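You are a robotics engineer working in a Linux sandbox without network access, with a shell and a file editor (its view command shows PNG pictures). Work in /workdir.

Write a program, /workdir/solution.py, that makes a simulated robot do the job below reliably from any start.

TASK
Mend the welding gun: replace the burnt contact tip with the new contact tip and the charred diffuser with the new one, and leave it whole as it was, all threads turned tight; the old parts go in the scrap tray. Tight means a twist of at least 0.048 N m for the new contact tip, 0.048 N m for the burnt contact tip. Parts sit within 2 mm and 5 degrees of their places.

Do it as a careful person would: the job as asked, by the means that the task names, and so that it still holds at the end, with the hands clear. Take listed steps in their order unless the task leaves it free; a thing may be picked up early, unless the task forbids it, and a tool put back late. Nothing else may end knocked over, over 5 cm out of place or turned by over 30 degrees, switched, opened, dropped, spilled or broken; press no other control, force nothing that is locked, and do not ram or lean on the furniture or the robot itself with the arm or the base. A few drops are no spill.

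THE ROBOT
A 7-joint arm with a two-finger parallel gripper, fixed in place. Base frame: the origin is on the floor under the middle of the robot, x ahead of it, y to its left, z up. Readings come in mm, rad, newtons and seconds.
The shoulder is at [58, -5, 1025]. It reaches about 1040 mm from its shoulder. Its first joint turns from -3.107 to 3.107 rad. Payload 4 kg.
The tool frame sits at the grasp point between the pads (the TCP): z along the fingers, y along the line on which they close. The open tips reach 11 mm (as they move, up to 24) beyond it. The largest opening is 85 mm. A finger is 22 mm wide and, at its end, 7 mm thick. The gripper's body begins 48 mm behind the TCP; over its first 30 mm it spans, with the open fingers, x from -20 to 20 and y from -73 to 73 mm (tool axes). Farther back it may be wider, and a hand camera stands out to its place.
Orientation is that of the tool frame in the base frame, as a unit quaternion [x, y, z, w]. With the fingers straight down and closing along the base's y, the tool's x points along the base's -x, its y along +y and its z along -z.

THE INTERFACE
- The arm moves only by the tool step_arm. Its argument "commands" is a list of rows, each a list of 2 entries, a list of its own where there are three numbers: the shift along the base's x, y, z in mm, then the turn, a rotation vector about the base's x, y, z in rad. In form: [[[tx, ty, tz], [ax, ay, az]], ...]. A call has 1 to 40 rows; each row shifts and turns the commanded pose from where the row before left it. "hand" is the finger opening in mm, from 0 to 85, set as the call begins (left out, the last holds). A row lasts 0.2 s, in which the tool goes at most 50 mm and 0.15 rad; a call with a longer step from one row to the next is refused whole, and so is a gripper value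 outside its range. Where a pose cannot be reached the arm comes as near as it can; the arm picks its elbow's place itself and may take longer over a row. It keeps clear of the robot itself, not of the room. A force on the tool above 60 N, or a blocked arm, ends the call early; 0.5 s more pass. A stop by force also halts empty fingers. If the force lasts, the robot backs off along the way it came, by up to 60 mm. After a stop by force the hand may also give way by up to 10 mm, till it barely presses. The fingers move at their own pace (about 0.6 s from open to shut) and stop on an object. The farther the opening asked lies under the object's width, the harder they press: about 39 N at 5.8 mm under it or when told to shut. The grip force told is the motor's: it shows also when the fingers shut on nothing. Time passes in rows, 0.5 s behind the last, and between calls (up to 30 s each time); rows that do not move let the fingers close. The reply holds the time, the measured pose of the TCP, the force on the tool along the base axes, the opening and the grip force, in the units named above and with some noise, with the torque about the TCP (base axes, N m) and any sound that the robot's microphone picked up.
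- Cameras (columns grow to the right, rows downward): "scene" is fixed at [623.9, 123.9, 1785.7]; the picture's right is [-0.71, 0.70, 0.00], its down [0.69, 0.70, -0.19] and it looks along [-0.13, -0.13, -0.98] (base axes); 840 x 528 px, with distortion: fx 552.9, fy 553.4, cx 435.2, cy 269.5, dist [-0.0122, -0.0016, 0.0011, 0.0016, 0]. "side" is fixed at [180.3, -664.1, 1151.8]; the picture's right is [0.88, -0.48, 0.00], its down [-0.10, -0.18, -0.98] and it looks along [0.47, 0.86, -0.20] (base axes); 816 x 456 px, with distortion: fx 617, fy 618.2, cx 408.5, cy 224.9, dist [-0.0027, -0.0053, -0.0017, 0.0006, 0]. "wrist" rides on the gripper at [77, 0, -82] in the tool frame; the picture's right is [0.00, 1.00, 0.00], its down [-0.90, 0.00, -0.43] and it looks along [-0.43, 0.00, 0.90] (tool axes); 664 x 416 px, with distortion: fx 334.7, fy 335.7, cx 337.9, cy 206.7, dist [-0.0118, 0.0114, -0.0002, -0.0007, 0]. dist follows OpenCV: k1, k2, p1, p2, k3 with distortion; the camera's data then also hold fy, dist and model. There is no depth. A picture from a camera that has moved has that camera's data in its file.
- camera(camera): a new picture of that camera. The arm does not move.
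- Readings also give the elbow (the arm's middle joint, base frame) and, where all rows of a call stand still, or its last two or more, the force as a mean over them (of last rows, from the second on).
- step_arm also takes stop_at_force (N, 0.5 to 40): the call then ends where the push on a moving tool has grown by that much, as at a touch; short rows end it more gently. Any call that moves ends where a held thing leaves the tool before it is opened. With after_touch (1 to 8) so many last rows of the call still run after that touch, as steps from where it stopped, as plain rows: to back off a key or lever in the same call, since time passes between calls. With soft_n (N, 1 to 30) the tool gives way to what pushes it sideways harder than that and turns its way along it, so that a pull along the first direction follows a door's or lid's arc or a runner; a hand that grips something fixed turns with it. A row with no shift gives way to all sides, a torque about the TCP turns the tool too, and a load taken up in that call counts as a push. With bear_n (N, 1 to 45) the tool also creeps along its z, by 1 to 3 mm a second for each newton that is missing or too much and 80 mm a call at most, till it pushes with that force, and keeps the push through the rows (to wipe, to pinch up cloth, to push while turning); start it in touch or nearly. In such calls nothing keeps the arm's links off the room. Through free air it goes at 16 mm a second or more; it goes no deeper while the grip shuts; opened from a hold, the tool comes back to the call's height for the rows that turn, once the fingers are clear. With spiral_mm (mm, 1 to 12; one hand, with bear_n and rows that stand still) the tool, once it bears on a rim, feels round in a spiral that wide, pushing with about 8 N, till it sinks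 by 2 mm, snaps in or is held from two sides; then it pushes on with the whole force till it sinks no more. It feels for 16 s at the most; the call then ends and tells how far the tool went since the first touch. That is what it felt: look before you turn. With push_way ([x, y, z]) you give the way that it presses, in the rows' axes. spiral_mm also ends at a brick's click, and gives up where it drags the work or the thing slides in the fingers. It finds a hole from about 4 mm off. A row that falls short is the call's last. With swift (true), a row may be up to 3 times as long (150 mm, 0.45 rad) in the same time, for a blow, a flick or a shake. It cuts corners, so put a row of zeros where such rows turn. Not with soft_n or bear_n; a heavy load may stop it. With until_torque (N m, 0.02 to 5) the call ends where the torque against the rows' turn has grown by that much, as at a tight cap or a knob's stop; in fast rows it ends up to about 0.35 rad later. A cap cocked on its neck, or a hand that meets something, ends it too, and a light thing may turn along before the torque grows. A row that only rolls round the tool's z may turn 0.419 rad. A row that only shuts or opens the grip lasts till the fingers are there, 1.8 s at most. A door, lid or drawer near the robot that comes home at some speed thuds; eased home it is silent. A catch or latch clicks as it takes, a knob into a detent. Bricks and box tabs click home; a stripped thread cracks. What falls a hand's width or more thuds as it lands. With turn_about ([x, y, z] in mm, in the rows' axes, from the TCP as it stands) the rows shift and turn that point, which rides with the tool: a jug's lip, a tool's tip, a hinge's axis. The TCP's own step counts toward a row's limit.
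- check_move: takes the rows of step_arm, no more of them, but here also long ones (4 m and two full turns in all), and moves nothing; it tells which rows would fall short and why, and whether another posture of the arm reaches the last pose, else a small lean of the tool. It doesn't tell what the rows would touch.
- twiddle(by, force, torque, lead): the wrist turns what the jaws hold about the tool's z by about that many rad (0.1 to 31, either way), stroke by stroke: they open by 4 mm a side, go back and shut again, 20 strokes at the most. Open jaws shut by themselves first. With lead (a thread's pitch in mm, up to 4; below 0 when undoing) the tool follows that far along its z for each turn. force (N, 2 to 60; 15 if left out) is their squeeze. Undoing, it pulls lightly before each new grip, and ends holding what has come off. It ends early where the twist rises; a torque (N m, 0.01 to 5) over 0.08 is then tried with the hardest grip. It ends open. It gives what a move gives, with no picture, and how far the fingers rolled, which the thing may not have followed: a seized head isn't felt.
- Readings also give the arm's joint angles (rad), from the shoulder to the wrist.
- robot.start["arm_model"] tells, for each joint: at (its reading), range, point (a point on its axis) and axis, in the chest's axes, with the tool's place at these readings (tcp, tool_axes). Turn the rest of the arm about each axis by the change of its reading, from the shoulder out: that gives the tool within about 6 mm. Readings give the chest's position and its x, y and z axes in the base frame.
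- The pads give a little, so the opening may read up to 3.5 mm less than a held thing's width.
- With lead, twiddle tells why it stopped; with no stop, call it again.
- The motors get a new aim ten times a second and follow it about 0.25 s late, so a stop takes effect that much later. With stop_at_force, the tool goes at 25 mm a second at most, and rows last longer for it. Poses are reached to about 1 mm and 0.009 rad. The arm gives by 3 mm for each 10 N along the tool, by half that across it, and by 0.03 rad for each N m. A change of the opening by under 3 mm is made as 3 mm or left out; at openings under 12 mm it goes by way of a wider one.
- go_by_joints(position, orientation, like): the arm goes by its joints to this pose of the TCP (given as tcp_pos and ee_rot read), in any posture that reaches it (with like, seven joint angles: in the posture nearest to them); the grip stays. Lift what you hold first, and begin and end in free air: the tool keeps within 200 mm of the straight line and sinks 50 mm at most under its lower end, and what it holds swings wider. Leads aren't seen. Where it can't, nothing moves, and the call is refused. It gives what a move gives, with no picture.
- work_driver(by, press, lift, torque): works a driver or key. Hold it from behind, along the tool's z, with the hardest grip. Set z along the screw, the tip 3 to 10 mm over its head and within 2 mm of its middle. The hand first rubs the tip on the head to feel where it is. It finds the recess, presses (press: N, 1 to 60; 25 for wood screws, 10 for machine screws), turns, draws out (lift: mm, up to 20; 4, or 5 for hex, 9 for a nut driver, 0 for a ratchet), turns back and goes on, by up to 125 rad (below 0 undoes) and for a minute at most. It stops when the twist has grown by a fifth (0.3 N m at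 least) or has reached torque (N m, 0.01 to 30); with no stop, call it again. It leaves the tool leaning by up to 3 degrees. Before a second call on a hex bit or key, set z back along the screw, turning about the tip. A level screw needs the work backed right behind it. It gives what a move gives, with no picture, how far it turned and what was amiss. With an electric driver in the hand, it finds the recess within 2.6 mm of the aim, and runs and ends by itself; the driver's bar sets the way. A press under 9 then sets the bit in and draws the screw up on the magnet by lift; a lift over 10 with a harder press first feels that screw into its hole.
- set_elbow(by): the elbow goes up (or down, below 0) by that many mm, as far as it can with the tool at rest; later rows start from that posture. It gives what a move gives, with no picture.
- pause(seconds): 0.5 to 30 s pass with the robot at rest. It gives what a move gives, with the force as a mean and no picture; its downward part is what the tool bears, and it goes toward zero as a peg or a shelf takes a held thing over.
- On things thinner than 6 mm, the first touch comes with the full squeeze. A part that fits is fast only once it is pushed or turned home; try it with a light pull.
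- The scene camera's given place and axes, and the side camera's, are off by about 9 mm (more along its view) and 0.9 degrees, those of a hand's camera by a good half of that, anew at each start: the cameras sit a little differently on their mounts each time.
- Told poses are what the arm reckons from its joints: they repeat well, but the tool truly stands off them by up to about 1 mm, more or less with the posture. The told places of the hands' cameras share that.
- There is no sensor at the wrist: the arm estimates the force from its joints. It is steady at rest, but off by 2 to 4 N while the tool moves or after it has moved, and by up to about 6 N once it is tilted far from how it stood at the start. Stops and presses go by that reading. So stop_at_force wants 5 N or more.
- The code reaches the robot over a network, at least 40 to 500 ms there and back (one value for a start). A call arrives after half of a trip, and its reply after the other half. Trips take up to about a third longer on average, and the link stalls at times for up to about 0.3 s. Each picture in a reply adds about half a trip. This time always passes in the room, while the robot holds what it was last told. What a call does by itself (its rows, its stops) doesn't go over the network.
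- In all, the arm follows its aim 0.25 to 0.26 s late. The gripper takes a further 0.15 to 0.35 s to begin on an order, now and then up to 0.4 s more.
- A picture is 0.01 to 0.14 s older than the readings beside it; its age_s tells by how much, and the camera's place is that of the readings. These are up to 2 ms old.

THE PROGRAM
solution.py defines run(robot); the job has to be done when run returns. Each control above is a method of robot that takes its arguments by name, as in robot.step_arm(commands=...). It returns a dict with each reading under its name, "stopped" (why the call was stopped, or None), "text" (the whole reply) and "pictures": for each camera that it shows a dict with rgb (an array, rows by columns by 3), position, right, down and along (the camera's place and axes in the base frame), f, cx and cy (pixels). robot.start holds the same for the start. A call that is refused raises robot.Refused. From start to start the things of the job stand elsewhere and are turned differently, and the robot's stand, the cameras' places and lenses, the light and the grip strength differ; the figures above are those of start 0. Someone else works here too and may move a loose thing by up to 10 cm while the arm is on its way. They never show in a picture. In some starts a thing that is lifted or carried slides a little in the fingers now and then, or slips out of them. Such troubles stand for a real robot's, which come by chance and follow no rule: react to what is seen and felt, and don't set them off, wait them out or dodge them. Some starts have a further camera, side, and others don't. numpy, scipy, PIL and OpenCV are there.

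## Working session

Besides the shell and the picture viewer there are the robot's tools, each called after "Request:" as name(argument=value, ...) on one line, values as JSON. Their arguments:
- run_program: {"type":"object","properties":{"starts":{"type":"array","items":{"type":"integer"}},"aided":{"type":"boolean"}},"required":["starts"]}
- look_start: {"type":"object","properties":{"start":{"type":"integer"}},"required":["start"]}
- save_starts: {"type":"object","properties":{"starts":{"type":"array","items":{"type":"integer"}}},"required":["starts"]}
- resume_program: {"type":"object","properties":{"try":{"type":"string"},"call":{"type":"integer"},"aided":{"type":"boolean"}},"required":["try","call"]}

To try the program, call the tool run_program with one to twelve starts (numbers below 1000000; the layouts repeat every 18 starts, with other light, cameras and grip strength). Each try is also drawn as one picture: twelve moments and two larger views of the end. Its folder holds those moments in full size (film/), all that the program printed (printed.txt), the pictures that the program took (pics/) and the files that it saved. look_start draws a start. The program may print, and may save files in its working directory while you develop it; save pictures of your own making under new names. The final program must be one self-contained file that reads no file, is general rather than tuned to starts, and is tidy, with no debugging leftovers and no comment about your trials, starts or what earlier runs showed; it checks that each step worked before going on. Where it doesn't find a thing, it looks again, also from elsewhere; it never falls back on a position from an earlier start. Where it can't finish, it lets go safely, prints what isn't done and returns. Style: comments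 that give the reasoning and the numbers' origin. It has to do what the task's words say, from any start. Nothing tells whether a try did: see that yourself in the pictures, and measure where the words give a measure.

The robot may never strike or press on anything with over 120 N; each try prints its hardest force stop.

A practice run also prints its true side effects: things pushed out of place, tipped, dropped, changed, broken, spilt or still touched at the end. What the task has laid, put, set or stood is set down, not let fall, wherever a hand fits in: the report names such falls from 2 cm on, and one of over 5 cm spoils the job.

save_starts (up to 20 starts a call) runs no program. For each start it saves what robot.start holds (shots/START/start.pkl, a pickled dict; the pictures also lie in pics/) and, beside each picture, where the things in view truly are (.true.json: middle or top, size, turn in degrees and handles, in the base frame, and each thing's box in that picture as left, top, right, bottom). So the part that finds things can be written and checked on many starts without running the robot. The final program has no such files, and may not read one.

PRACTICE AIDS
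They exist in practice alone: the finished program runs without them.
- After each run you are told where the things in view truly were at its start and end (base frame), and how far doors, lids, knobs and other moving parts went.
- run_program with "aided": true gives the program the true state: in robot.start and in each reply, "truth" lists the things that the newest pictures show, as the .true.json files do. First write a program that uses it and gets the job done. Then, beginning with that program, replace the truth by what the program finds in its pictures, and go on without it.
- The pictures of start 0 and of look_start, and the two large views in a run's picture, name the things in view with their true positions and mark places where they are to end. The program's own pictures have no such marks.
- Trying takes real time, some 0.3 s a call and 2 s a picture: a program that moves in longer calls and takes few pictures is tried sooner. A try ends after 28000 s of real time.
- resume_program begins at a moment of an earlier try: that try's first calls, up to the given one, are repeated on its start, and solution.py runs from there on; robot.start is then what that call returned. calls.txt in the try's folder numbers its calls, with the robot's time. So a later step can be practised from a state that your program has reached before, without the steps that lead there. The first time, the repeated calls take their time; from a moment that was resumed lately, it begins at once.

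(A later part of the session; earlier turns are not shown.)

Request:
run_program(starts=[21,22,23,24,25,26,27,28,29,30,31,35], aided=true)

```text
start 21: the program ran to its end; ended at 781 s after 286 calls; force stops 0; side effects: none; picture: runs/021_start21/film.png
truly, at the start (base frame, mm): new diffuser middle [618.0, -77.0, 751.0], turned -88.0 degrees; new contact tip middle [545.0, -10.0, 746.0], turned -74.0 degrees; gas nozzle middle [680.0, 200.0, 874.0], turned -90.0 degrees; burnt contact tip middle [680.0, 200.0, 892.0], turned -90.0 degrees; scrap tray top [564.0, 454.0, 744.0], turned -118.0 degrees
truly, at the end (base frame, mm): new diffuser middle [680.0, 200.0, 869.0], turned -89.0 degrees; new contact tip middle [680.0, 200.0, 892.0], turned 124.0 degrees; gas nozzle middle [680.0, 201.0, 874.0], turned -89.0 degrees; burnt contact tip middle [578.0, 474.0, 762.0], turned 14.0 degrees; charred diffuser middle [551.0, 425.0, 755.0], turned -60.0 degrees; scrap tray top [564.0, 454.0, 744.0], turned -118.0 degrees
56.6 266.3 796.3] yaw 180 pitch 0 w 25.2 f 53 [ 0.1  0.  18.1] -0
put_on #223 677s
   in hand gas nozzle 37 exp [ 0.1  0.  18.1] -0.0 got [-0.2  0.  18.9] -1.0 0.26 true [ 0.5 -0.3 18.5] 0
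  carry -> (array([680.2, 200.4, 893.2]), 180, 1) [ 0.3  1.  -0.1  0.5  0.1  1.7 -0.3]
   #229 689s step_arm {'stop_at_force': 7} [680.8, 200.4, 906.0] F [1.5, -0.5, 0.2] w 25.2 stopped in row 22: touch
   #230 691s step_arm {'bear_n': 12} [680.8, 199.9, 899.9] F [-1.1, -1.8, 9.5] w 25.2 
   refine gas nozzle [38, 39] [680.8 200.3 881.4] d [ 1.1 -0.1  7.2] 0.34  err [-0.2  0.3 -0.6] tilt 1
  inspect gas nozzle -> (array([680.8, 200.3, 881.4]), '0.34', ' err [-0.2  0.3 -0.6] tilt 1')
press_home #239 704s
   #243 711s step_arm {'stop_at_force': 7} [679.9, 200.0, 943.6] F [-0.2, -0.4, 1.5] w 0.0 stopped in row 7: touch
   #244 714s step_arm {'bear_n': 25} [680.8, 200.7, 943.1] F [-4.1, -1.7, 24.6] w 0.0 
   #245 716s step_arm {'bear_n': 35} [680.6, 200.9, 942.9] F [-7.3, -2.5, 34.5] w 0.0 
   #246 718s step_arm {'bear_n': 45} [680.6, 201.4, 942.8] F [-10.4, -3.5, 44.8] w 0.0 
   #247 720s step_arm {'bear_n': 45} [680.6, 201.5, 942.6] F [-10.5, -3.5, 44.6] w 0.0 
   refine gas nozzle [40, 41] [679.5 200.5 880.5] d [-0.2  0.1  6.3] 0.36  err [-0.5  0.5  0.5] tilt 0
  inspect gas nozzle -> (array([679.5, 200.5, 880.5]), '0.36', ' err [-0.5  0.5  0.5] tilt 0')
press_home #255 731s
   #263 742s step_arm {'stop_at_force': 7} [679.4, 200.6, 942.1] F [-0.3, 0.3, 1.0] w 0.0 stopped in row 7: touch
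   #264 745s step_arm {'bear_n': 25} [680.2, 201.6, 936.3] F [-4.1, -0.8, 22.5] w 0.0 heard: snap
   refine gas nozzle [42, 43] [680.1 201.2 874.2] d [ 0.4  0.8 -0.1] 0.36  err [0.1 0.2 0.2] tilt 1
  inspect gas nozzle -> (array([680.1, 201.2, 874.2]), '0.36', ' err [0.1 0.2 0.2] tilt 1')
remove #272 756s burnt contact tip
   search burnt contact tip [44, 45] [([578.0, 474.0, 762.0], 'S1', (0.44)), ([665.0, 402.0, 758.0], 'S-1', (0.24)), ([670.0, 390.0, 754.0], 'L-28', (0.23))] 
  inspect burnt contact tip -> (array([577.6, 473.5, 762.2]), '0.44', ' err [-0.4 -0.5  0.2] tilt 0')
remove #278 766s charred diffuser
   search charred diffuser [46, 47] [([551.0, 425.0, 755.0], 'S1', (0.46)), ([552.0, 423.0, 754.0], 'L173', (0.23)), ([585.0, 473.0, 754.0], 'L-179', (0.06))] 
  inspect charred diffuser -> (array([551. , 425.4, 755.2]), '0.46', ' err [-0.   0.4  0.2] tilt 0')
The gun is mended and the old parts are in the scrap tray.
withdraw #284 775s
calls 286 pics 48 cpu 35 lowest elbow 1072.0

start 22: the program ran to its end; ended at 1156 s after 349 calls; force stops 0; side effects: none; picture: runs/021_start22/film.png
truly, at the start (base frame, mm): new diffuser middle [585.0, 191.0, 751.0], turned -30.0 degrees; new contact tip middle [722.0, 109.0, 746.0], turned -97.0 degrees; gas nozzle middle [680.0, 200.0, 874.0], turned -90.0 degrees; burnt contact tip middle [680.0, 200.0, 892.0], turned -90.0 degrees; charred diffuser middle [680.0, 200.0, 869.0], turned -90.0 degrees; scrap tray top [549.0, 457.0, 744.0], turned -70.0 degrees; scrap tray middle [549.0, 457.0, 754.0], turned -70.0 degrees
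truly, at the end (base frame, mm): new diffuser middle [680.0, 200.0, 869.0], turned -45.0 degrees; new contact tip middle [680.0, 200.0, 892.0], turned -102.0 degrees; gas nozzle middle [681.0, 200.0, 874.0], turned -90.0 degrees; burnt contact tip middle [540.0, 483.0, 762.0], turned -120.0 degrees; charred diffuser middle [558.0, 432.0, 755.0], turned -75.0 degrees; scrap tray top [549.0, 457.0, 744.0], turned -70.0 degrees
[40, 41] [679.9 200.3 893.1] d [-0.3  0.1  0.7] 0.47  err [-0.1  0.3  1.1] tilt 0
  inspect new contact tip -> (array([679.9, 200.3, 893.1]), '0.47', ' err [-0.1  0.3  1.1] tilt 0')
install #282 1039s gas nozzle
   search gas nozzle [42, 43] [([568.0, 284.0, 778.0], 'S1', (0.36)), ([567.0, 271.0, 753.0], 'L89', (0.11)), ([673.0, 297.0, 761.0], 'L89', (0.03))] 
  inspect gas nozzle -> (array([568.2, 283.6, 778.4]), '0.36', ' err [0.2 0.6 0.4] tilt 0')
take #288 1049s gas nozzle
   refine gas nozzle [44] [568.1 283.7 778.4] d [-0.1  0.1  0. ] 0.32  err [0.1 0.7 0.4] tilt 0
  grip gas nozzle [567.4 284.4 796. ] yaw 180 pitch 0 w 25.1 f 40 [ 0.8  0.  17.6] -0
put_on #303 1073s
   in hand gas nozzle 45 exp [ 0.8  0.  17.6] -0.3 got [ 0.5  0.  18.6] -1.0 0.28 true [ 0.6  0.1 18. ] 1
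  carry -> (array([680. , 200.2, 893. ]), 180, 1) [ 0.3  0.9  0.1  0.5 -0.1  1.7 -0.3]
   #309 1086s step_arm {'stop_at_force': 7} [679.8, 200.4, 898.7] F [1.7, 0.2, 0.2] w 25.1 stopped in row 24: touch
   #310 1088s step_arm {'bear_n': 12} [679.7, 200.4, 898.5] F [-1.8, -1.0, 10.4] w 25.1 
   refine gas nozzle [46, 47] [680.7 200.5 880.7] d [0.5 0.3 6.3] 0.36  err [-0.3  0.5 -0.3] tilt 1
  inspect gas nozzle -> (array([680.7, 200.5, 880.7]), '0.36', ' err [-0.3  0.5 -0.3] tilt 1')
press_home #319 1102s
   #325 1112s step_arm {'stop_at_force': 7} [680.9, 199.8, 943.1] F [1.8, 0.7, 1.3] w 0.0 stopped in row 6: touch
   #326 1114s step_arm {'bear_n': 25} [681.5, 199.6, 941.5] F [-3.2, -1.2, 25.0] w 0.0 
   #327 1117s step_arm {'bear_n': 35} [680.5, 199.9, 936.5] F [-6.6, -1.8, 35.0] w 0.0 heard: snap
   refine gas nozzle [48, 49] [680.9 200.3 874.8] d [0.7 0.1 0.4] 0.36  err [-0.1  0.3  0.8] tilt 1
  inspect gas nozzle -> (array([680.9, 200.3, 874.8]), '0.36', ' err [-0.1  0.3  0.8] tilt 1')
remove #335 1128s burnt contact tip
   search burnt contact tip [50, 51] [([540.0, 483.0, 762.0], 'S1', (0.45)), ([560.0, 439.0, 762.0], 'S1', (0.22)), ([560.0, 439.0, 762.0], 'S1', (0.22))] 
  inspect burnt contact tip -> (array([539.9, 482.8, 762.4]), '0.45', ' err [-0.1 -0.2  0.4] tilt 0')
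remove #341 1139s charred diffuser
   search charred diffuser [52, 53] [([558.0, 433.0, 755.0], 'S1', (0.47)), ([557.0, 433.0, 754.0], 'L2', (0.22)), ([533.0, 482.0, 754.0], 'L-10', (0.09))] 
  inspect charred diffuser -> (array([558.4, 432.9, 755.4]), '0.47', ' err [0.4 0.9 0.4] tilt 0')
The gun is mended and the old parts are in the scrap tray.
withdraw #347 1149s
calls 349 pics 54 cpu 35 lowest elbow 943.0

start 23: the program ran to its end; ended at 848 s after 305 calls; force stops 0; side effects: none; picture: runs/021_start23/film.png
truly, at the start (base frame, mm): new diffuser middle [588.0, 121.0, 751.0], turned -69.0 degrees; new contact tip middle [559.0, 261.0, 746.0], turned 158.0 degrees; gas nozzle middle [630.0, 200.0, 874.0], turned -90.0 degrees; burnt contact tip middle [630.0, 200.0, 892.0], turned -90.0 degrees; scrap tray top [481.0, 454.0, 744.0], turned -94.0 degrees; scrap tray middle [481.0, 454.0, 754.0], turned -94.0 degrees
truly, at the end (base frame, mm): new diffuser middle [630.0, 200.0, 869.0], turned -67.0 degrees; new contact tip middle [630.0, 200.0, 892.0], turned -87.0 degrees; gas nozzle middle [630.0, 200.0, 876.0], turned -91.0 degrees; burnt contact tip middle [483.0, 478.0, 762.0], turned -124.0 degrees; charred diffuser middle [479.0, 424.0, 755.0], turned -90.0 degrees; scrap tray top [481.0, 454.0, 744.0], turned -94.0 degrees
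 '0.49', ' err [0.8 0.1 2.4] tilt 0')
install #241 732s gas nozzle
   search gas nozzle [37, 38] [([494.0, 167.0, 779.0], 'S1', (0.33)), ([378.0, 97.0, 754.0], 'L-86', (0.12)), ([483.0, 146.0, 754.0], 'L60', (0.08))] 
  inspect gas nozzle -> (array([494.1, 167.3, 779. ]), '0.33', ' err [0.1 0.3 1. ] tilt 0')
take #247 742s gas nozzle
   refine gas nozzle [39] [494.2 167.6 779. ] d [0.  0.2 0. ] 0.33  err [0.2 0.6 1. ] tilt 0
  grip gas nozzle [494.1 167.5 797.1] yaw 240 pitch 0 w 25.2 f 53 [ 0.1  0.  18.1] -0
put_on #258 762s
   in hand gas nozzle 40 exp [ 0.1  0.  18.1] -0.2 got [ 0.4  0.  18.6] -0.8 0.28 true [-0.6  0.  19.1] 0
  carry -> (array([630.2, 200.1, 893.6]), 240, 1) [ 0.2  0.8 -0.3  0.9  0.2  1.5  0.6]
   #263 773s step_arm {'stop_at_force': 7} [630.6, 200.3, 907.0] F [1.2, 2.7, -0.8] w 25.2 stopped in row 22: touch
   #264 776s step_arm {'bear_n': 12} [630.8, 200.3, 901.0] F [-2.5, 0.5, 10.1] w 25.2 
   refine gas nozzle [41, 42] [630.4 199.9 882.7] d [ 0.1 -0.3  7.7] 0.41  err [ 0.4 -0.1  0.7] tilt 0
  inspect gas nozzle -> (array([630.4, 199.9, 882.7]), '0.41', ' err [ 0.4 -0.1  0.7] tilt 0')
press_home #273 790s
   #279 800s step_arm {'stop_at_force': 7} [631.6, 200.7, 944.0] F [-1.6, 3.1, 1.2] w 0.0 stopped in row 7: touch
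   #280 802s step_arm {'bear_n': 25} [632.3, 201.7, 942.5] F [-3.7, 1.4, 25.8] w 0.0 
   #281 804s step_arm {'bear_n': 35} [632.8, 202.1, 938.3] F [-8.1, 0.4, 34.2] w 0.0 
   #282 807s step_arm {'bear_n': 45} [632.7, 202.1, 938.1] F [-11.4, -0.8, 44.8] w 0.0 
   #283 809s step_arm {'bear_n': 45} [632.7, 202.1, 938.0] F [-11.3, -1.0, 44.9] w 0.0 
   refine gas nozzle [43, 44] [630.9 200.8 876.2] d [0.6 0.7 1.2] 0.41  err [0.9 0.8 0.2] tilt 1
  inspect gas nozzle -> (array([630.9, 200.8, 876.2]), '0.41', ' err [0.9 0.8 0.2] tilt 1')
remove #291 820s burnt contact tip
   search burnt contact tip [45, 46] [([483.0, 479.0, 763.0], 'S1', (0.46)), ([382.0, 412.0, 747.0], 'L-87', (0.18)), ([484.0, 429.0, 763.0], 'S1', (0.18))] 
  inspect burnt contact tip -> (array([483.2, 478.5, 763. ]), '0.46', ' err [0.2 0.5 1. ] tilt 0')
remove #297 832s charred diffuser
   search charred diffuser [47, 48] [([480.0, 425.0, 756.0], 'S1', (0.5)), ([481.0, 423.0, 755.0], 'L142', (0.26)), ([478.0, 479.0, 756.0], 'S1', (0.1))] 
  inspect charred diffuser -> (array([479.8, 424.6, 756. ]), '0.50', ' err [0.8 0.6 1. ] tilt 0')
The gun is mended and the old parts are in the scrap tray.
withdraw #303 841s
calls 305 pics 49 cpu 36 lowest elbow 1091.1

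start 24: the program ran to its end; ended at 777 s after 311 calls; force stops 0; side effects: none; picture: runs/021_start24/film.png
truly, at the start (base frame, mm): new diffuser middle [640.0, -186.0, 751.0], turned 20.0 degrees; new contact tip middle [678.0, -111.0, 746.0], turned -70.0 degrees; gas nozzle middle [580.0, 50.0, 874.0], turned -90.0 degrees; burnt contact tip middle [580.0, 50.0, 892.0], turned -90.0 degrees; scrap tray top [446.0, 172.0, 744.0], turned -70.0 degrees
truly, at the end (base frame, mm): new diffuser middle [580.0, 50.0, 869.0], turned 24.0 degrees; new contact tip middle [580.0, 50.0, 892.0], turned -90.0 degrees; gas nozzle middle [581.0, 50.0, 874.0], turned -90.0 degrees; burnt contact tip middle [437.0, 198.0, 762.0], turned -124.0 degrees; charred diffuser middle [455.0, 145.0, 755.0], turned -75.0 degrees; scrap tray top [446.0, 172.0, 744.0], turned -70.0 degrees; scrap tray middle [446.0, 172.0, 754.0], turned -70.0 degrees; leaflet middle [857.0, 76.0, 873.0], turned -97.0 degrees
 -0.3 0.37 true [ 0.2  1.1 17.9] 0
  carry -> (array([579.9,  50.3, 893.4]), 180, 0) [ 0.4  0.6  0.5  1.3 -0.3  1.3  0.1]
   #252 682s step_arm {'stop_at_force': 7} [580.0, 50.4, 906.1] F [0.1, 1.3, 0.1] w 25.2 stopped in row 22: touch
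   #253 684s step_arm {'bear_n': 12} [579.7, 50.3, 900.1] F [-0.8, 1.3, 8.8] w 25.2 
   refine gas nozzle [46, 47] [579.8  50.2 882. ] d [ 0.3 -0.1  7.7] 0.37  err [-0.2  0.2 -0. ] tilt 0
  inspect gas nozzle -> (array([579.8,  50.2, 882. ]), '0.37', ' err [-0.2  0.2 -0. ] tilt 0')
press_home #262 697s
   #266 704s step_arm {'stop_at_force': 7} [579.4, 50.6, 943.2] F [-0.4, 0.6, 1.3] w 0.0 stopped in row 6: touch
   #267 706s step_arm {'bear_n': 25} [581.5, 50.5, 942.7] F [-5.4, 0.4, 26.2] w 0.0 
   #268 709s step_arm {'bear_n': 35} [581.4, 50.6, 942.5] F [-8.2, 0.1, 35.7] w 0.0 
   #269 711s step_arm {'bear_n': 45} [581.3, 50.7, 942.4] F [-10.7, -0.2, 45.0] w 0.0 
   #270 713s step_arm {'bear_n': 45} [581.3, 50.7, 942.2] F [-10.7, -0.2, 44.8] w 0.0 
   refine gas nozzle [48, 49] [579.5  50.9 880.3] d [0.  0.6 6. ] 0.39  err [-0.5  0.9  0.3] tilt 0
  inspect gas nozzle -> (array([579.5,  50.9, 880.3]), '0.39', ' err [-0.5  0.9  0.3] tilt 0')
press_home #278 724s
   #286 735s step_arm {'stop_at_force': 7} [578.6, 50.2, 942.1] F [-0.5, 0.8, 1.0] w 0.0 stopped in row 7: touch
   #287 738s step_arm {'bear_n': 25} [579.8, 50.0, 942.0] F [-4.9, 0.3, 25.3] w 0.0 
   #288 740s step_arm {'bear_n': 35} [580.2, 50.2, 941.7] F [-7.2, -0.4, 34.6] w 0.0 
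   #289 742s step_arm {'bear_n': 45} [579.5, 49.4, 935.7] F [-10.7, 0.0, 45.9] w 0.0 heard: snap
   refine gas nozzle [50, 51] [580.1  50.8 873.7] d [ 0.6  0.5 -0.6] 0.46  err [-0.9  0.8 -0.3] tilt 1
  inspect gas nozzle -> (array([580.1,  50.8, 873.7]), '0.46', ' err [-0.9  0.8 -0.3] tilt 1')
remove #297 753s burnt contact tip
   search burnt contact tip [52, 53] [([435.0, 199.0, 762.0], 'S1', (0.46)), ([455.0, 146.0, 762.0], 'S1', (0.23)), ([331.0, 111.0, 758.0], 'S1', (0.22))] 
  inspect burnt contact tip -> (array([435.5, 199.1, 762.3]), '0.46', ' err [-1.5  1.1  0.3] tilt 0')
remove #303 762s charred diffuser
   search charred diffuser [54, 55] [([454.0, 146.0, 755.0], 'S1', (0.43)), ([452.0, 145.0, 754.0], 'L-11', (0.23)), ([430.0, 224.0, 755.0], 'S1', (0.07))] 
  inspect charred diffuser -> (array([453.6, 145.6, 755.3]), '0.43', ' err [-1.4  0.6  0.3] tilt 0')
The gun is mended and the old parts are in the scrap tray.
withdraw #309 772s
calls 311 pics 56 cpu 39 lowest elbow 1077.0

start 25: the program ran to its end; ended at 702 s after 278 calls; force stops 0; side effects: none; picture: runs/021_start25/film.png
truly, at the start (base frame, mm): new diffuser middle [604.0, 110.0, 751.0], turned -149.0 degrees; new contact tip middle [669.0, 8.0, 746.0], turned 93.0 degrees; gas nozzle middle [530.0, 50.0, 874.0], turned -90.0 degrees; burnt contact tip middle [530.0, 50.0, 892.0], turned -90.0 degrees; scrap tray top [388.0, 257.0, 744.0], turned -102.0 degrees
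truly, at the end (base frame, mm): new diffuser middle [530.0, 50.0, 869.0], turned -16.0 degrees; new contact tip middle [530.0, 50.0, 892.0], turned 95.0 degrees; gas nozzle middle [530.0, 50.0, 874.0], turned -90.0 degrees; burnt contact tip middle [393.0, 281.0, 762.0], turned -109.0 degrees; charred diffuser middle [379.0, 229.0, 755.0], turned -90.0 degrees; scrap tray top [388.0, 257.0, 744.0], turned -102.0 degrees; scrap tray middle [388.0, 257.0, 754.0], turned -102.0 degrees; leaflet middle [861.0, 99.0, 873.0], turned -90.0 degrees
tip [33, 34] [529.1  49.6 894.1] d [-0.3  0.3  0.8] 0.45  err [-0.9 -0.4  2.1] tilt 0
  inspect new contact tip -> (array([529.1,  49.6, 894.1]), '0.45', ' err [-0.9 -0.4  2.1] tilt 0')
install #214 604s gas nozzle
   search gas nozzle [35, 36] [([391.0, 62.0, 779.0], 'S1', (0.31)), ([278.0, 5.0, 754.0], 'L89', (0.13)), ([380.0, 40.0, 754.0], 'L60', (0.09))] 
  inspect gas nozzle -> (array([391.2,  61.6, 779.3]), '0.31', ' err [ 0.2 -1.4  1.3] tilt 0')
take #220 612s gas nozzle
   refine gas nozzle [37] [391.1  61.7 779.3] d [-0.   0.1  0. ] 0.31  err [ 0.1 -1.3  1.3] tilt 0
  grip gas nozzle [391.5  61.3 797.7] yaw 240 pitch -0 w 25.2 f 46 [ 0.1 -0.  18.4] 0
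put_on #234 632s
   in hand gas nozzle 38 exp [ 0.1 -0.  18.4] 0.4 got [-0.3  0.  20. ] -0.1 0.31 true [ 0.8 -0.  19.5] 0
  carry -> (array([529.6,  49.6, 895.3]), 240, 0) [-0.1  0.5 -0.3  1.5  0.1  1.2  0.8]
   #240 643s step_arm {'stop_at_force': 7} [530.0, 49.4, 908.5] F [1.1, -1.0, -4.2] w 25.2 stopped in row 22: touch
   #241 645s step_arm {'bear_n': 12} [530.0, 49.4, 900.9] F [-4.4, -1.3, 10.8] w 25.2 
   refine gas nozzle [39, 40] [530.2  49.2 881.9] d [ 0.7 -0.1  6.6] 0.39  err [ 0.2 -0.8  0.9] tilt 0
  inspect gas nozzle -> (array([530.2,  49.2, 881.9]), '0.39', ' err [ 0.2 -0.8  0.9] tilt 0')
press_home #250 658s
   #254 664s step_arm {'stop_at_force': 7} [529.0, 49.3, 943.5] F [1.7, 0.6, -1.4] w 0.0 stopped in row 7: touch
   #255 666s step_arm {'bear_n': 25} [529.7, 50.1, 942.0] F [-2.4, 1.5, 24.6] w 0.0 
   #256 668s step_arm {'bear_n': 35} [529.5, 49.6, 936.4] F [-7.2, 0.7, 35.1] w 0.0 heard: snap
   refine gas nozzle [41, 42] [530.1  49.4 874.7] d [ 0.7  0.2 -0.6] 0.36  err [ 0.1 -0.6  0.7] tilt 1
  inspect gas nozzle -> (array([530.1,  49.4, 874.7]), '0.36', ' err [ 0.1 -0.6  0.7] tilt 1')
remove #264 678s burnt contact tip
   search burnt contact tip [43, 44] [([393.0, 280.0, 763.0], 'S1', (0.5)), ([522.0, 244.0, 759.0], 'S1', (0.38)), ([393.0, 284.0, 751.0], 'L80', (0.21))] 
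  inspect burnt contact tip -> (array([393. , 280. , 763.3]), '0.50', ' err [ 0.  -1.   1.3] tilt 0')
remove #270 688s charred diffuser
   search charred diffuser [45, 46] [([379.0, 228.0, 756.0], 'S1', (0.45)), ([380.0, 229.0, 755.0], 'L-176', (0.24)), ([391.0, 286.0, 756.0], 'S1', (0.09))] 
  inspect charred diffuser -> (array([379. , 227.9, 756.3]), '0.45', ' err [-0.  -1.1  1.3] tilt 0')
The gun is mended and the old parts are in the scrap tray.
withdraw #276 696s
calls 278 pics 47 cpu 30 lowest elbow 1124.1

start 26: the program ran to its end; ended at 760 s after 268 calls; force stops 1, the hardest at 60 N; side effects: none; picture: runs/021_start26/film.png
truly, at the start (base frame, mm): new diffuser middle [566.0, 145.0, 751.0], turned 140.0 degrees; new contact tip middle [495.0, 184.0, 746.0], turned 39.0 degrees; gas nozzle middle [580.0, 250.0, 874.0], turned -90.0 degrees; burnt contact tip middle [580.0, 250.0, 892.0], turned -90.0 degrees; scrap tray top [450.0, 336.0, 744.0], turned -77.0 degrees; scrap tray middle [450.0, 336.0, 754.0], turned -77.0 degrees
truly, at the end (base frame, mm): new diffuser middle [580.0, 250.0, 869.0], turned 144.0 degrees; new contact tip middle [580.0, 250.0, 892.0], turned 129.0 degrees; gas nozzle middle [580.0, 250.0, 874.0], turned -91.0 degrees; burnt contact tip middle [441.0, 363.0, 762.0], turned -123.0 degrees; charred diffuser middle [452.0, 310.0, 755.0], turned -75.0 degrees; scrap tray top [450.0, 336.0, 744.0], turned -77.0 degrees; leaflet middle [801.0, 191.0, 873.0], turned -80.0 degrees; scrap tray middle [450.0, 336.0, 754.0], turned -77.0 degrees
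rr [ 1.4 -0.4 -0. ] tilt 2
  inspect gas nozzle -> (array([581.4, 250.6, 881. ]), '0.33', ' err [ 1.4 -0.4 -0. ] tilt 2')
press_home #236 702s
   #244 714s step_arm {'stop_at_force': 7} [582.4, 248.7, 943.6] F [-0.3, -1.7, 1.2] w 0.0 stopped in row 6: touch
   #245 717s step_arm {'bear_n': 25} [582.5, 248.9, 942.4] F [-3.5, -3.9, 25.8] w 0.0 
   #246 719s step_arm {'bear_n': 35} [582.2, 248.9, 936.5] F [-1.4, -1.9, 1.0] w 0.0 heard: snap | stops so far: 1, the hardest at 60 N | stopped in row 8: the force on the tool passed its limit at 60 N (the readings are from after the stop)
   #247 721s step_arm {} [581.9, 248.7, 986.4] F [-0.1, -1.7, -1.0] w 0.0 stops so far: 1, the hardest at 60 N
   #249 724s step_arm {} [582.0, 251.0, 941.1] F [-0.1, -1.6, -1.9] w 0.0 stops so far: 1, the hardest at 60 N
   #250 726s step_arm {'hand': 85} [582.0, 250.8, 941.0] F [0.1, -1.6, -1.8] w 85.2 stops so far: 1, the hardest at 60 N
   #253 732s step_arm {} [582.0, 250.8, 940.9] F [-0.3, -1.7, -1.2] w 85.2 stops so far: 1, the hardest at 60 N
   refine gas nozzle [40, 41] [581.4 249.7 874.4] d [-0.2  0.7  0.2] 0.38  err [ 1.4 -0.3  0.4] tilt 1
  inspect gas nozzle -> (array([581.4, 249.7, 874.4]), '0.38', ' err [ 1.4 -0.3  0.4] tilt 1')
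remove #254 732s burnt contact tip
   #256 737s step_arm {} [442.1, 362.8, 822.4] F [-1.2, -2.1, -0.3] w 85.2 stops so far: 1, the hardest at 60 N
   #259 742s step_arm {} [442.4, 362.6, 822.4] F [0.2, -2.1, -0.9] w 85.2 stops so far: 1, the hardest at 60 N
   search burnt contact tip [42, 43] [([442.0, 363.0, 762.0], 'S1', (0.5)), ([456.0, 316.0, 762.0], 'S1', (0.25)), ([456.0, 316.0, 762.0], 'S1', (0.25))] 
  inspect burnt contact tip -> (array([442.1, 363.2, 762.2]), '0.50', ' err [1.1 0.2 0.2] tilt 0')
remove #260 742s charred diffuser
   #262 747s step_arm {} [452.9, 309.8, 815.3] F [-0.8, -1.7, -1.1] w 85.2 stops so far: 1, the hardest at 60 N
   #265 753s step_arm {} [453.6, 309.5, 815.0] F [0.6, -1.6, -0.7] w 85.2 stops so far: 1, the hardest at 60 N
   search charred diffuser [44, 45] [([453.0, 309.0, 755.0], 'S1', (0.49)), ([452.0, 310.0, 754.0], 'L173', (0.23)), ([435.0, 371.0, 755.0], 'S1', (0.07))] 
  inspect charred diffuser -> (array([453.4, 309.3, 755.2]), '0.49', ' err [ 1.4 -0.7  0.2] tilt 0')
The gun is mended and the old parts are in the scrap tray.
withdraw #266 753s
   #268 760s step_arm {} [500.0, 99.5, 1089.9] F [0.7, -1.9, 0.2] w 85.2 stops so far: 1, the hardest at 60 N
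calls 268 pics 46 cpu 33 lowest elbow 1039.0

start 27: the program ran to its end; ended at 790 s after 307 calls; force stops 0; side effects: none; picture: runs/021_start27/film.png
truly, at the start (base frame, mm): new diffuser middle [542.0, 8.0, 751.0], turned 83.0 degrees; new contact tip middle [603.0, -33.0, 746.0], turned -169.0 degrees; gas nozzle middle [630.0, 50.0, 874.0], turned -90.0 degrees; burnt contact tip middle [630.0, 50.0, 892.0], turned -90.0 degrees; scrap tray top [488.0, 306.0, 744.0], turned -107.0 degrees; scrap tray middle [488.0, 306.0, 754.0], turned -107.0 degrees
truly, at the end (base frame, mm): new diffuser middle [630.0, 50.0, 869.0], turned 84.0 degrees; new contact tip middle [630.0, 50.0, 892.0], turned -11.0 degrees; gas nozzle middle [630.0, 50.0, 874.0], turned -90.0 degrees; burnt contact tip middle [495.0, 330.0, 762.0], turned -151.0 degrees; scrap tray top [488.0, 306.0, 744.0], turned -107.0 degrees; scrap tray middle [488.0, 306.0, 754.0], turned -107.0 degrees
0')
take #241 679s gas nozzle
   refine gas nozzle [47] [497.9  95.7 778.1] d [0.2 0.2 0. ] 0.28  err [0.9 1.7 0.1] tilt 0
LOST #245 686s gas nozzle
   #247 690s pause {'seconds': 2} [497.3, 95.3, 858.7] F [-0.3, -0.4, 2.6] w 39.4 
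   search gas nozzle [48, 49] [([498.0, 96.0, 778.0], 'S1', (0.32)), ([374.0, 19.0, 778.0], 'S1', (0.09)), ([473.0, 93.0, 753.0], 'L6', (0.08))] 
  inspect gas nozzle -> (array([497.9,  95.6, 778.1]), '0.32', ' err [0.9 1.6 0.1] tilt 0')
take #254 698s gas nozzle
   refine gas nozzle [50] [498.   95.3 778.1] d [ 0.1 -0.3  0. ] 0.35  err [1.  1.3 0.1] tilt 0
  grip gas nozzle [497.9  95.6 796.4] yaw 270 pitch -0 w 25.2 f 46 [-0.4  0.  18.3] 0
put_on #261 712s
   in hand gas nozzle 51 exp [-0.4  0.  18.3] 0.3 got [-0.1  0.  18.5] -0.6 0.31 true [-1.1 -0.9 18.3] 0
  carry -> (array([630.6,  51.3, 892.6]), 270, 1) [ 0.   0.7 -0.1  1.1  0.1  1.4  1.4]
   #268 725s step_arm {'stop_at_force': 7} [630.4, 51.9, 905.7] F [1.5, -1.1, -0.6] w 25.2 stopped in row 22: touch
   #269 728s step_arm {'bear_n': 12} [630.4, 52.0, 900.6] F [-2.6, -1.7, 9.1] w 25.2 
   refine gas nozzle [52, 53] [630.4  51.3 881.9] d [-0.2  0.3  7.8] 0.38  err [ 0.4  1.3 -0.1] tilt 1
  inspect gas nozzle -> (array([630.4,  51.3, 881.9]), '0.38', ' err [ 0.4  1.3 -0.1] tilt 1')
press_home #278 741s
   #283 749s step_arm {'stop_at_force': 7} [630.6, 50.9, 943.6] F [0.5, 0.9, 2.7] w 0.0 stopped in row 6: touch
   #284 751s step_arm {'bear_n': 25} [631.5, 50.6, 941.5] F [-2.6, 0.1, 24.6] w 0.0 
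   #285 754s step_arm {'bear_n': 35} [631.0, 50.2, 935.7] F [-6.6, -1.6, 34.8] w 0.0 heard: snap
   refine gas nozzle [54, 55] [630.5  51.1 874.2] d [-0.1  0.1  0.1] 0.47  err [0.5 1.1 0.2] tilt 0
  inspect gas nozzle -> (array([630.5,  51.1, 874.2]), '0.47', ' err [0.5 1.1 0.2] tilt 0')
remove #293 764s burnt contact tip
   search burnt contact tip [56, 57] [([495.0, 332.0, 762.0], 'S1', (0.48)), ([484.0, 279.0, 762.0], 'S-1', (0.23)), ([496.0, 339.0, 750.0], 'L-93', (0.21))] 
  inspect burnt contact tip -> (array([495.3, 331.6, 762.1]), '0.48', ' err [0.3 1.6 0.1] tilt 0')
remove #299 775s charred diffuser
   search charred diffuser [58, 59] [([479.0, 281.0, 755.0], 'S1', (0.51)), ([477.0, 280.0, 754.0], 'L8', (0.24)), ([502.0, 330.0, 754.0], 'L-171', (0.06))] 
  inspect charred diffuser -> (array([479.1, 280.6, 755.1]), '0.51', ' err [0.1 1.6 0.1] tilt 0')
The gun is mended and the old parts are in the scrap tray.
withdraw #305 784s
calls 307 pics 60 cpu 46 lowest elbow 1003.0

start 28: the program ran to its end; ended at 845 s after 301 calls; force stops 0; side effects: none; picture: runs/021_start28/film.png
truly, at the start (base frame, mm): new diffuser middle [476.0, -66.0, 751.0], turned 162.0 degrees; new contact tip middle [607.0, 18.0, 746.0], turned -7.0 degrees; gas nozzle middle [680.0, 150.0, 874.0], turned -90.0 degrees; burnt contact tip middle [680.0, 150.0, 892.0], turned -90.0 degrees; scrap tray top [536.0, 376.0, 744.0], turned -71.0 degrees
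truly, at the end (base frame, mm): new diffuser middle [680.0, 150.0, 869.0], turned 157.0 degrees; new contact tip middle [680.0, 150.0, 892.0], turned -59.0 degrees; gas nozzle middle [680.0, 151.0, 874.0], turned -90.0 degrees; burnt contact tip middle [528.0, 404.0, 762.0], turned -127.0 degrees; charred diffuser middle [545.0, 351.0, 755.0], turned -76.0 degrees; scrap tray top [536.0, 376.0, 744.0], turned -71.0 degrees; scrap tray middle [536.0, 376.0, 754.0], turned -71.0 degrees

   refine new contact tip [37, 38] [681.3 149.9 893.7] d [-0.2 -0.2  0.9] 0.46  err [ 1.3 -0.1  1.7] tilt 0
  inspect new contact tip -> (array([681.3, 149.9, 893.7]), '0.46', ' err [ 1.3 -0.1  1.7] tilt 0')
install #238 725s gas nozzle
   search gas nozzle [39, 40] [([548.0, 192.0, 779.0], 'S1', (0.32)), ([534.0, 202.0, 753.0], 'L-31', (0.11)), ([431.0, 177.0, 753.0], 'L-88', (0.06))] 
  inspect gas nozzle -> (array([547.8, 192.3, 778.8]), '0.32', ' err [0.8 0.3 0.8] tilt 0')
take #244 736s gas nozzle
   refine gas nozzle [41] [547.9 192.5 778.8] d [0.1 0.3 0. ] 0.34  err [0.9 0.5 0.8] tilt 0
  grip gas nozzle [547.7 192.5 797.2] yaw 240 pitch -0 w 25.2 f 39 [ 0.1  0.  18.4] 0
put_on #254 756s
   in hand gas nozzle 42 exp [ 0.1  0.  18.4] 0.1 got [-1.3  0.  20.6] -2.1 0.26 true [-0.6 -0.8 19.3] 0
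  carry -> (array([682.6, 151.8, 895.4]), 240, 2) [ 0.2  0.9 -0.3  0.6  0.3  1.7  0.7]
   #262 772s step_arm {'stop_at_force': 7} [682.2, 152.1, 907.1] F [3.3, -0.3, 0.7] w 25.2 stopped in row 22: touch
   #263 774s step_arm {'bear_n': 12} [682.1, 151.9, 902.2] F [0.8, 0.7, 5.3] w 25.2 
   refine gas nozzle [43, 44] [681.9 151.6 883.6] d [0.3 1.6 8.8] 0.33  err [0.9 0.6 0.6] tilt 2
  inspect gas nozzle -> (array([681.9, 151.6, 883.6]), '0.33', ' err [0.9 0.6 0.6] tilt 2')
press_home #272 789s
   #277 798s step_arm {'stop_at_force': 7} [682.2, 150.6, 944.8] F [2.6, -0.2, 1.2] w 0.0 stopped in row 6: touch
   #278 800s step_arm {'bear_n': 25} [682.5, 150.9, 943.1] F [-4.6, -1.5, 24.8] w 0.0 
   #279 803s step_arm {'bear_n': 35} [682.5, 150.5, 937.2] F [-5.4, -2.3, 34.0] w 0.0 heard: snap
   refine gas nozzle [45, 46] [681.9 151.3 874.9] d [0.4 1.3 0.1] 0.36  err [1.9 0.3 0.9] tilt 2
  inspect gas nozzle -> (array([681.9, 151.3, 874.9]), '0.36', ' err [1.9 0.3 0.9] tilt 2')
remove #287 815s burnt contact tip
   search burnt contact tip [47, 48] [([529.0, 405.0, 763.0], 'S1', (0.48)), ([431.0, 361.0, 747.0], 'L85', (0.29)), ([432.0, 354.0, 747.0], 'L91', (0.26))] 
  inspect burnt contact tip -> (array([528.7, 405.1, 762.8]), '0.48', ' err [0.7 1.1 0.8] tilt 0')
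remove #293 827s charred diffuser
   search charred diffuser [49, 50] [([547.0, 352.0, 756.0], 'S1', (0.47)), ([547.0, 353.0, 754.0], 'L-111', (0.26)), ([523.0, 406.0, 756.0], 'S1', (0.1))] 
  inspect charred diffuser -> (array([546.6, 351.6, 755.8]), '0.47', ' err [1.6 0.6 0.8] tilt 0')
The gun is mended and the old parts are in the scrap tray.
withdraw #299 837s
calls 301 pics 51 cpu 34 lowest elbow 1051.0

start 29: the program ran to its end; ended at 877 s after 345 calls; force stops 0; side effects: none; picture: runs/021_start29/film.png
truly, at the start (base frame, mm): new diffuser middle [753.0, -14.0, 751.0], turned -159.0 degrees; new contact tip middle [533.0, 94.0, 746.0], turned -5.0 degrees; gas nozzle middle [630.0, 50.0, 874.0], turned -90.0 degrees; burnt contact tip middle [630.0, 50.0, 892.0], turned -90.0 degrees; scrap tray top [483.0, 308.0, 744.0], turned -69.0 degrees; scrap tray middle [483.0, 308.0, 754.0], turned -69.0 degrees
truly, at the end (base frame, mm): new diffuser middle [630.0, 50.0, 869.0], turned -147.0 degrees; new contact tip middle [630.0, 50.0, 892.0], turned 61.0 degrees; gas nozzle middle [630.0, 50.0, 874.0], turned -90.0 degrees; burnt contact tip middle [474.0, 335.0, 762.0], turned -121.0 degrees; charred diffuser middle [506.0, 309.0, 755.0], turned -75.0 degrees; scrap tray top [483.0, 308.0, 744.0], turned -69.0 degrees; scrap tray middle [483.0, 308.0, 754.0], turned -69.0 degrees
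.4  0.3] tilt 1')
take #262 732s gas nozzle
  grip gas nozzle [630.2  50.2 897.5] yaw 240 pitch -0 w 25.2 f 44 [-0.2  0.  18.2] 0
   #273 751s step_arm {'bear_n': 16} [630.2, 49.6, 939.3] F [-0.6, -1.2, -0.5] w 25.2 
put_on #274 754s
   in hand gas nozzle 44 exp [-0.2  0.  18.2] 0.2 got [-0.5  0.  18.5] -1.7 0.32 true [-0.9 -0.4 18.6] 1
  carry -> (array([630.7,  50.9, 892.7]), 240, 2) [-0.   0.7 -0.2  1.1  0.2  1.4  0.9]
   #282 766s step_arm {'stop_at_force': 7} [630.9, 50.9, 906.3] F [-0.4, -0.9, -2.0] w 25.2 stopped in row 22: touch
   #283 768s step_arm {'bear_n': 12} [630.9, 50.9, 900.2] F [-2.7, -0.8, 6.4] w 25.2 
   refine gas nozzle [45, 46] [630.4  50.2 882.1] d [0.2 0.1 7.9] 0.44  err [0.4 0.2 0.1] tilt 0
  inspect gas nozzle -> (array([630.4,  50.2, 882.1]), '0.44', ' err [0.4 0.2 0.1] tilt 0')
press_home #292 782s
   #296 789s step_arm {'stop_at_force': 7} [630.6, 49.9, 944.0] F [-0.4, -0.4, 1.6] w 0.0 stopped in row 6: touch
   #297 791s step_arm {'bear_n': 25} [631.6, 50.6, 942.2] F [-3.9, 0.8, 25.0] w 0.0 
   #298 794s step_arm {'bear_n': 35} [632.1, 50.9, 941.9] F [-6.8, 0.5, 35.0] w 0.0 
   #299 796s step_arm {'bear_n': 45} [631.5, 50.3, 935.8] F [-11.8, -1.7, 45.8] w 0.0 heard: snap
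   refine gas nozzle [47, 48] [631.4  50.5 874.4] d [1.3 0.5 0.2] 0.44  err [1.4 0.5 0.4] tilt 1
  inspect gas nozzle -> (array([631.4,  50.5, 874.4]), '0.44', ' err [1.4 0.5 0.4] tilt 1')
remove #307 807s burnt contact tip
   search burnt contact tip [49, 50] [([474.0, 336.0, 762.0], 'S1', (0.48)), ([474.0, 336.0, 762.0], 'S1', (0.48)), ([493.0, 284.0, 762.0], 'S1', (0.23))] 
  inspect burnt contact tip -> (array([473.9, 335.7, 762.2]), '0.48', ' err [-0.1  0.7  0.2] tilt 0')
remove #313 818s charred diffuser
   search charred diffuser [51, 52] [([491.0, 283.0, 755.0], 'S1', (0.19)), ([505.0, 309.0, 755.0], 'S1', (0.17)), ([490.0, 283.0, 754.0], 'L167', (0.12))] 
  inspect charred diffuser -> None
LOOK_OVER #319 827s
   search charred diffuser [53, 54, 55, 56, 57, 58] [([506.0, 309.0, 755.0], 'S1', (0.45)), ([506.0, 309.0, 754.0], 'L11', (0.32)), ([630.0, 294.0, 751.0], 'S1', (0.12))] 
   search charred diffuser [59, 60] [([506.0, 309.0, 755.0], 'S1', (0.48)), ([504.0, 310.0, 754.0], 'L172', (0.26)), ([632.0, 321.0, 750.0], 'L-29', (0.08))] 
  inspect charred diffuser -> (array([506.1, 309.5, 755.2]), '0.48', ' err [0.1 0.5 0.2] tilt 0')
The gun is mended and the old parts are in the scrap tray.
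withdraw #343 870s
calls 345 pics 61 cpu 41 lowest elbow 973.2

start 30: the program ran to its end; ended at 240 s after 127 calls; force stops 0; side effects: none; picture: runs/021_start30/film.png
truly, at the start (base frame, mm): new diffuser middle [761.0, 10.0, 751.0], turned -59.0 degrees; new contact tip middle [602.0, -111.0, 746.0], turned 87.0 degrees; gas nozzle middle [680.0, 150.0, 874.0], turned -90.0 degrees; burnt contact tip middle [680.0, 150.0, 892.0], turned -90.0 degrees; scrap tray top [573.0, 365.0, 744.0], turned -123.0 degrees
truly, at the end (base frame, mm): new diffuser middle [761.0, 10.0, 751.0], turned -59.0 degrees; new contact tip middle [602.0, -111.0, 746.0], turned 87.0 degrees; gas nozzle middle [589.0, 44.0, 778.0], turned -90.0 degrees; burnt contact tip middle [680.0, 150.0, 892.0], turned -90.0 degrees; charred diffuser middle [680.0, 150.0, 869.0], turned -90.0 degrees; scrap tray top [573.0, 365.0, 744.0], turned -123.0 degrees; scrap tray middle [573.0, 365.0, 754.0], turned -123.0 degrees
0], 'S1', (0.35)), ([760.0, 12.0, 750.0], 'L-172', (0.3)), ([856.0, -45.0, 750.0], 'L157', (0.26))] holes 0.03/0.00
remove #23 42s gas nozzle
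take #23 42s gas nozzle
  grip gas nozzle [679.4 150.3 892.5] yaw 90 pitch 0 w 25.1 f 41 [ 0.3 -0.  17.9] -0
   #31 62s step_arm {'bear_n': 16} [679.3, 150.7, 910.5] F [0.7, 1.1, -3.3] w 25.1 heard: pop
   #32 65s step_arm {'bear_n': 16} [679.4, 149.9, 948.5] F [2.5, 1.5, -5.1] w 25.1 
park #33 66s
   in hand gas nozzle 9 exp [ 0.3 -0.  17.9] -0.2 got [-0.3  0.  19.4] -1.0 0.21 true [ 0.7 -0.1 18.6] 0
  carry -> (array([588. ,  43.4, 797.9]), 90, 1) [ 0.3  0.8  0.4  1.5 -0.4  0.9 -1.3]
   #41 77s step_arm {'stop_at_force': 7} [588.7, 43.5, 796.5] F [0.8, 1.0, -1.0] w 25.1 stopped in row 8: touch
   search gas nozzle [10, 11] [([589.0, 43.0, 779.0], 'S1', (0.27)), ([564.0, 48.0, 753.0], 'L169', (0.09)), ([691.0, -29.0, 779.0], 'S1', (0.03))] 
  inspect gas nozzle -> None
LOOK_OVER #50 89s
   search gas nozzle [12, 13, 14, 15, 16, 17] [([588.0, 44.0, 779.0], 'S1', (0.28)), ([677.0, 384.0, 753.0], 'L87', (0.2)), ([720.0, 483.0, 753.0], 'L-131', (0.18))] 
   search gas nozzle [18, 19] [([589.0, 44.0, 779.0], 'S1', (0.26)), ([563.0, 45.0, 753.0], 'L172', (0.06)), ([589.0, -105.0, 753.0], 'L98', (0.03))] 
  inspect gas nozzle -> None
   search gas nozzle [20, 21] [([681.0, 382.0, 753.0], 'L-96', (0.14)), ([720.0, 482.0, 753.0], 'L-132', (0.12)), ([680.0, 370.0, 779.0], 'S1', (0.1))] 
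  inspect gas nozzle -> None
   search gas nozzle [22, 23] [([722.0, 485.0, 753.0], 'L-131', (0.15)), ([743.0, 509.0, 779.0], 'S1', (0.12)), ([659.0, 382.0, 779.0], 'S1', (0.09))] 
  inspect gas nozzle -> None
LOOK_OVER #90 169s
   search gas nozzle [24, 25, 26, 27, 28, 29, 30] [([588.0, 43.0, 779.0], 'S1', (0.25)), ([765.0, 543.0, 753.0], 'L-131', (0.17)), ([660.0, 380.0, 753.0], 'L84', (0.15))] 
   search gas nozzle [31, 32] [([589.0, 43.0, 779.0], 'S1', (0.2)), ([569.0, 59.0, 753.0], 'L-36', (0.06)), ([629.0, -75.0, 779.0], 'S1', (0.04))] 
  inspect gas nozzle -> None
   search gas nozzle [33, 34] [([763.0, 539.0, 753.0], 'L-132', (0.15)), ([736.0, 500.0, 779.0], 'S1', (0.11)), ([737.0, 501.0, 779.0], 'S1', (0.11))] 
  inspect gas nozzle -> None
Stopped: the gas nozzle can't be found. Not done: take off the nozzle; scrap the burnt tip; scrap the charred diffuser; put on the new diffuser; screw in the new tip; press the nozzle home; see that the old parts are still in the tray.
withdraw #125 233s
calls 127 pics 35 cpu 35 lowest elbow 1140.0

start 31: the program ran to its end; ended at 751 s after 327 calls; force stops 0; side effects: none; picture: runs/021_start31/film.png
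truly, at the start (base frame, mm): new diffuser middle [528.0, 148.0, 751.0], turned 56.0 degrees; new contact tip middle [769.0, -55.0, 746.0], turned -116.0 degrees; gas nozzle middle [630.0, 50.0, 874.0], turned -90.0 degrees; burnt contact tip middle [630.0, 50.0, 892.0], turned -90.0 degrees; scrap tray top [479.0, 304.0, 744.0], turned -108.0 degrees
truly, at the end (base frame, mm): new diffuser middle [630.0, 50.0, 869.0], turned 57.0 degrees; new contact tip middle [630.0, 50.0, 892.0], turned 101.0 degrees; gas nozzle middle [495.0, 16.0, 778.0], turned -90.0 degrees; burnt contact tip middle [491.0, 324.0, 762.0], turned -168.0 degrees; charred diffuser middle [466.0, 274.0, 755.0], turned -60.0 degrees; scrap tray top [479.0, 304.0, 744.0], turned -108.0 degrees; scrap tray middle [479.0, 304.0, 754.0], turned -108.0 degrees
ould fall short: row 22, 23, 24, 25, 26, 27, 28, 29, 30, 31, 32, 33, 34, 35 (row 22: joint 6, 7 at its end (1 is at the shoulder); short by 1.0 mm an
      check: would fall short: row 15, 16, 17, 18, 19, 20, 21, 22, 23, 24, 25, 26, 27, 28, 29, 30, 31, 32, 33 (row 15: joint 7 at its end (1 is at the shoulder); s
      check: would fall short: row 12, 13, 14, 15, 16, 17, 18, 19, 20, 21, 22 (row 12: joint 6, 7 at its end (1 is at the shoulder); short by 1.0 mm and 0.244 rad;
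      check: would fall short: row 15 (row 15: joint 7 at its end (1 is at the shoulder); short by 2.0 mm and 0.07 rad; another posture of the arm reaches the last
      check: would fall short: row 23 (row 23: joint 7 at its end (1 is at the shoulder); short by 27.0 mm and 0.0 rad; another posture of the arm reaches the last
      check: would fall short: row 16, 17, 18, 19, 20 (row 16: joint 7 at its end (1 is at the shoulder); short by 0.0 mm and 0.122 rad; another posture of the arm
      check: would fall short: row 23, 24, 25, 26, 27, 28 (row 23: joint 6, 7 at its end (1 is at the shoulder); short by 0.0 mm and 0.122 rad; another posture of 
      check: would fall short: row 15, 16, 17, 18, 19, 20, 21, 22, 23, 24 (row 15: joint 7 at its end (1 is at the shoulder); short by 1.0 mm and 0.07 rad; another
      check: would fall short: row 22, 23, 24, 25, 26, 27, 28, 29, 30, 31, 32 (row 22: joint 7 at its end (1 is at the shoulder); short by 0.0 mm and 0.087 rad; an
      check: would fall short: row 15, 16, 17, 18, 19, 20, 21, 22, 23, 24, 25, 26, 27, 28 (row 15: joint 7 at its end (1 is at the shoulder); short by 2.0 mm and 0
      check: would fall short: row 22, 23, 24, 25, 26, 27, 28, 29, 30, 31, 32, 33, 34, 35, 36 (row 22: joint 7 at its end (1 is at the shoulder); short by 0.0 mm a
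   search gas nozzle [59, 60] [([631.0, 292.0, 752.0], 'L84', (0.18)), ([675.0, 385.0, 752.0], 'L-132', (0.11)), ([626.0, 253.0, 777.0], 'S1', (0.02))] 
  inspect gas nozzle -> None
      check: would fall short: row 11, 12, 13, 14, 15, 16, 17, 18, 19, 20, 21, 22, 23, 24 (row 11: joint 7 at its end (1 is at the shoulder); short by 0.0 mm and 0
   search gas nozzle [61, 62] [([731.0, 461.0, 752.0], 'L49', (0.14)), ([836.0, 389.0, 752.0], 'L136', (0.13)), ([731.0, 459.0, 777.0], 'S1', (0.11))] 
  inspect gas nozzle -> None
Stopped: the gas nozzle can't be found. Not done: press the nozzle home; see that the old parts are still in the tray.
withdraw #323 744s
calls 325 pics 63 cpu 54 lowest elbow 1128.1

start 35: the program ran to its end; ended at 369 s after 158 calls; force stops 0; side effects: none; picture: runs/021_start35/film.png
truly, at the start (base frame, mm): new diffuser middle [548.0, 86.0, 751.0], turned 9.0 degrees; new contact tip middle [626.0, 142.0, 746.0], turned 176.0 degrees; gas nozzle middle [680.0, 150.0, 874.0], turned -90.0 degrees; burnt contact tip middle [680.0, 150.0, 892.0], turned -90.0 degrees; scrap tray top [563.0, 351.0, 744.0], turned -83.0 degrees
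truly, at the end (base frame, mm): new diffuser middle [680.0, 150.0, 869.0], turned 11.0 degrees; new contact tip middle [626.0, 142.0, 746.0], turned 176.0 degrees; gas nozzle middle [547.0, 192.0, 778.0], turned -90.0 degrees; burnt contact tip middle [561.0, 378.0, 762.0], turned -121.0 degrees; charred diffuser middle [563.0, 322.0, 755.0], turned -90.0 degrees; scrap tray top [563.0, 351.0, 744.0], turned -83.0 degrees; scrap tray middle [563.0, 351.0, 754.0], turned -83.0 degrees
nt contact tip -> (array([560.7, 377.8, 762. ]), '0.49', ' err [-0.3 -0.2 -0. ] tilt 0')
remove #84 259s charred diffuser
take #84 259s charred diffuser
  grip charred diffuser [679.3 149.1 885.5] yaw 240 pitch 0 w 18.8 f 46 [ 0.7  0.  16.5] -0
put_in_tray #98 280s
   in hand charred diffuser 17 exp [ 0.7  0.  16.5] -0.1 got [ 0.7  0.  16.7] 1.9 0.44 true [ 1.4 -0.6 15.8] 0
  carry -> (array([561.8, 321. , 771.7]), 240, -2) [ 0.5  0.9 -0.1  1.3  0.1  0.9  0.4]
   #109 294s step_arm {'stop_at_force': 7} [562.4, 320.5, 771.7] F [0.2, 2.7, 0.9] w 18.8 stopped in row 9: touch
   search charred diffuser [18, 19] [([563.0, 322.0, 755.0], 'S1', (0.46)), ([565.0, 321.0, 753.0], 'L139', (0.26)), ([549.0, 196.0, 749.0], 'L167', (0.08))] 
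  inspect charred diffuser -> (array([563.4, 321.9, 755. ]), '0.46', ' err [ 0.4 -0.1 -0. ] tilt 0')
install #118 304s new diffuser
   search new diffuser [20, 21] [([548.0, 86.0, 751.0], 'S1', (0.42)), ([547.0, 87.0, 749.0], 'L-40', (0.21)), ([423.0, 67.0, 749.0], 'L-1', (0.15))] holes 0.65/-0.01
  inspect new diffuser -> (array([548. ,  85.6, 751. ]), '0.42', ' err [-0.  -0.4 -0. ] tilt 0')
take #124 314s new diffuser
   refine new diffuser [22] [547.7  85.4 751. ] d [-0.3 -0.2  0. ] 0.36  err [-0.3 -0.6 -0. ] tilt 0
  grip new diffuser [548.   85.9 767.2] yaw 60 pitch -0 w 19.6 f 46 [ 0.5  0.  16.2] 0
put_on #131 324s
   in hand new diffuser 23 exp [ 0.5  0.  16.2] 0.2 got [ 0.5  0.  16.2] 1.5 0.40 true [-0.1  0.1 16.1] 0
  carry -> (array([680. , 150.6, 885.2]), 75, -1) [ 0.5  1.   0.7  0.8 -0.5  1.5 -1.8]
   #138 335s step_arm {'stop_at_force': 7} [680.1, 150.2, 885.0] F [-1.7, 0.1, 0.6] w 19.2 stopped in row 13: touch
   #139 337s step_arm {'bear_n': 5} [680.2, 150.1, 884.9] F [-3.0, 0.0, 4.7] w 19.2 
   refine new diffuser [24, 25] [680.2 149.8 868.8] d [ 0.5  0.1 -0.2] 0.52  err [ 0.2 -0.2 -0.2] tilt 0
  inspect new diffuser -> (array([680.2, 149.8, 868.8]), '0.52', ' err [ 0.2 -0.2 -0.2] tilt 0')
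install #148 349s new contact tip
   search new contact tip [26, 27] [([626.0, 142.0, 746.0], 'L-94', (0.5)), ([626.0, 148.0, 758.0], 'S1', (0.31)), ([625.0, 131.0, 758.0], 'S1', (0.3))] 
  inspect new contact tip -> (array([625.8, 141.9, 746. ]), '0.50', ' err [-0.2 -0.1 -0. ] tilt 90')
take #156 364s new contact tip
Stopped: the hand can't get at the new contact tip. Not done: screw in the new tip; press the nozzle home; see that the old parts are still in the tray.
withdraw #156 364s
calls 158 pics 28 cpu 20 lowest elbow 1236.9
```

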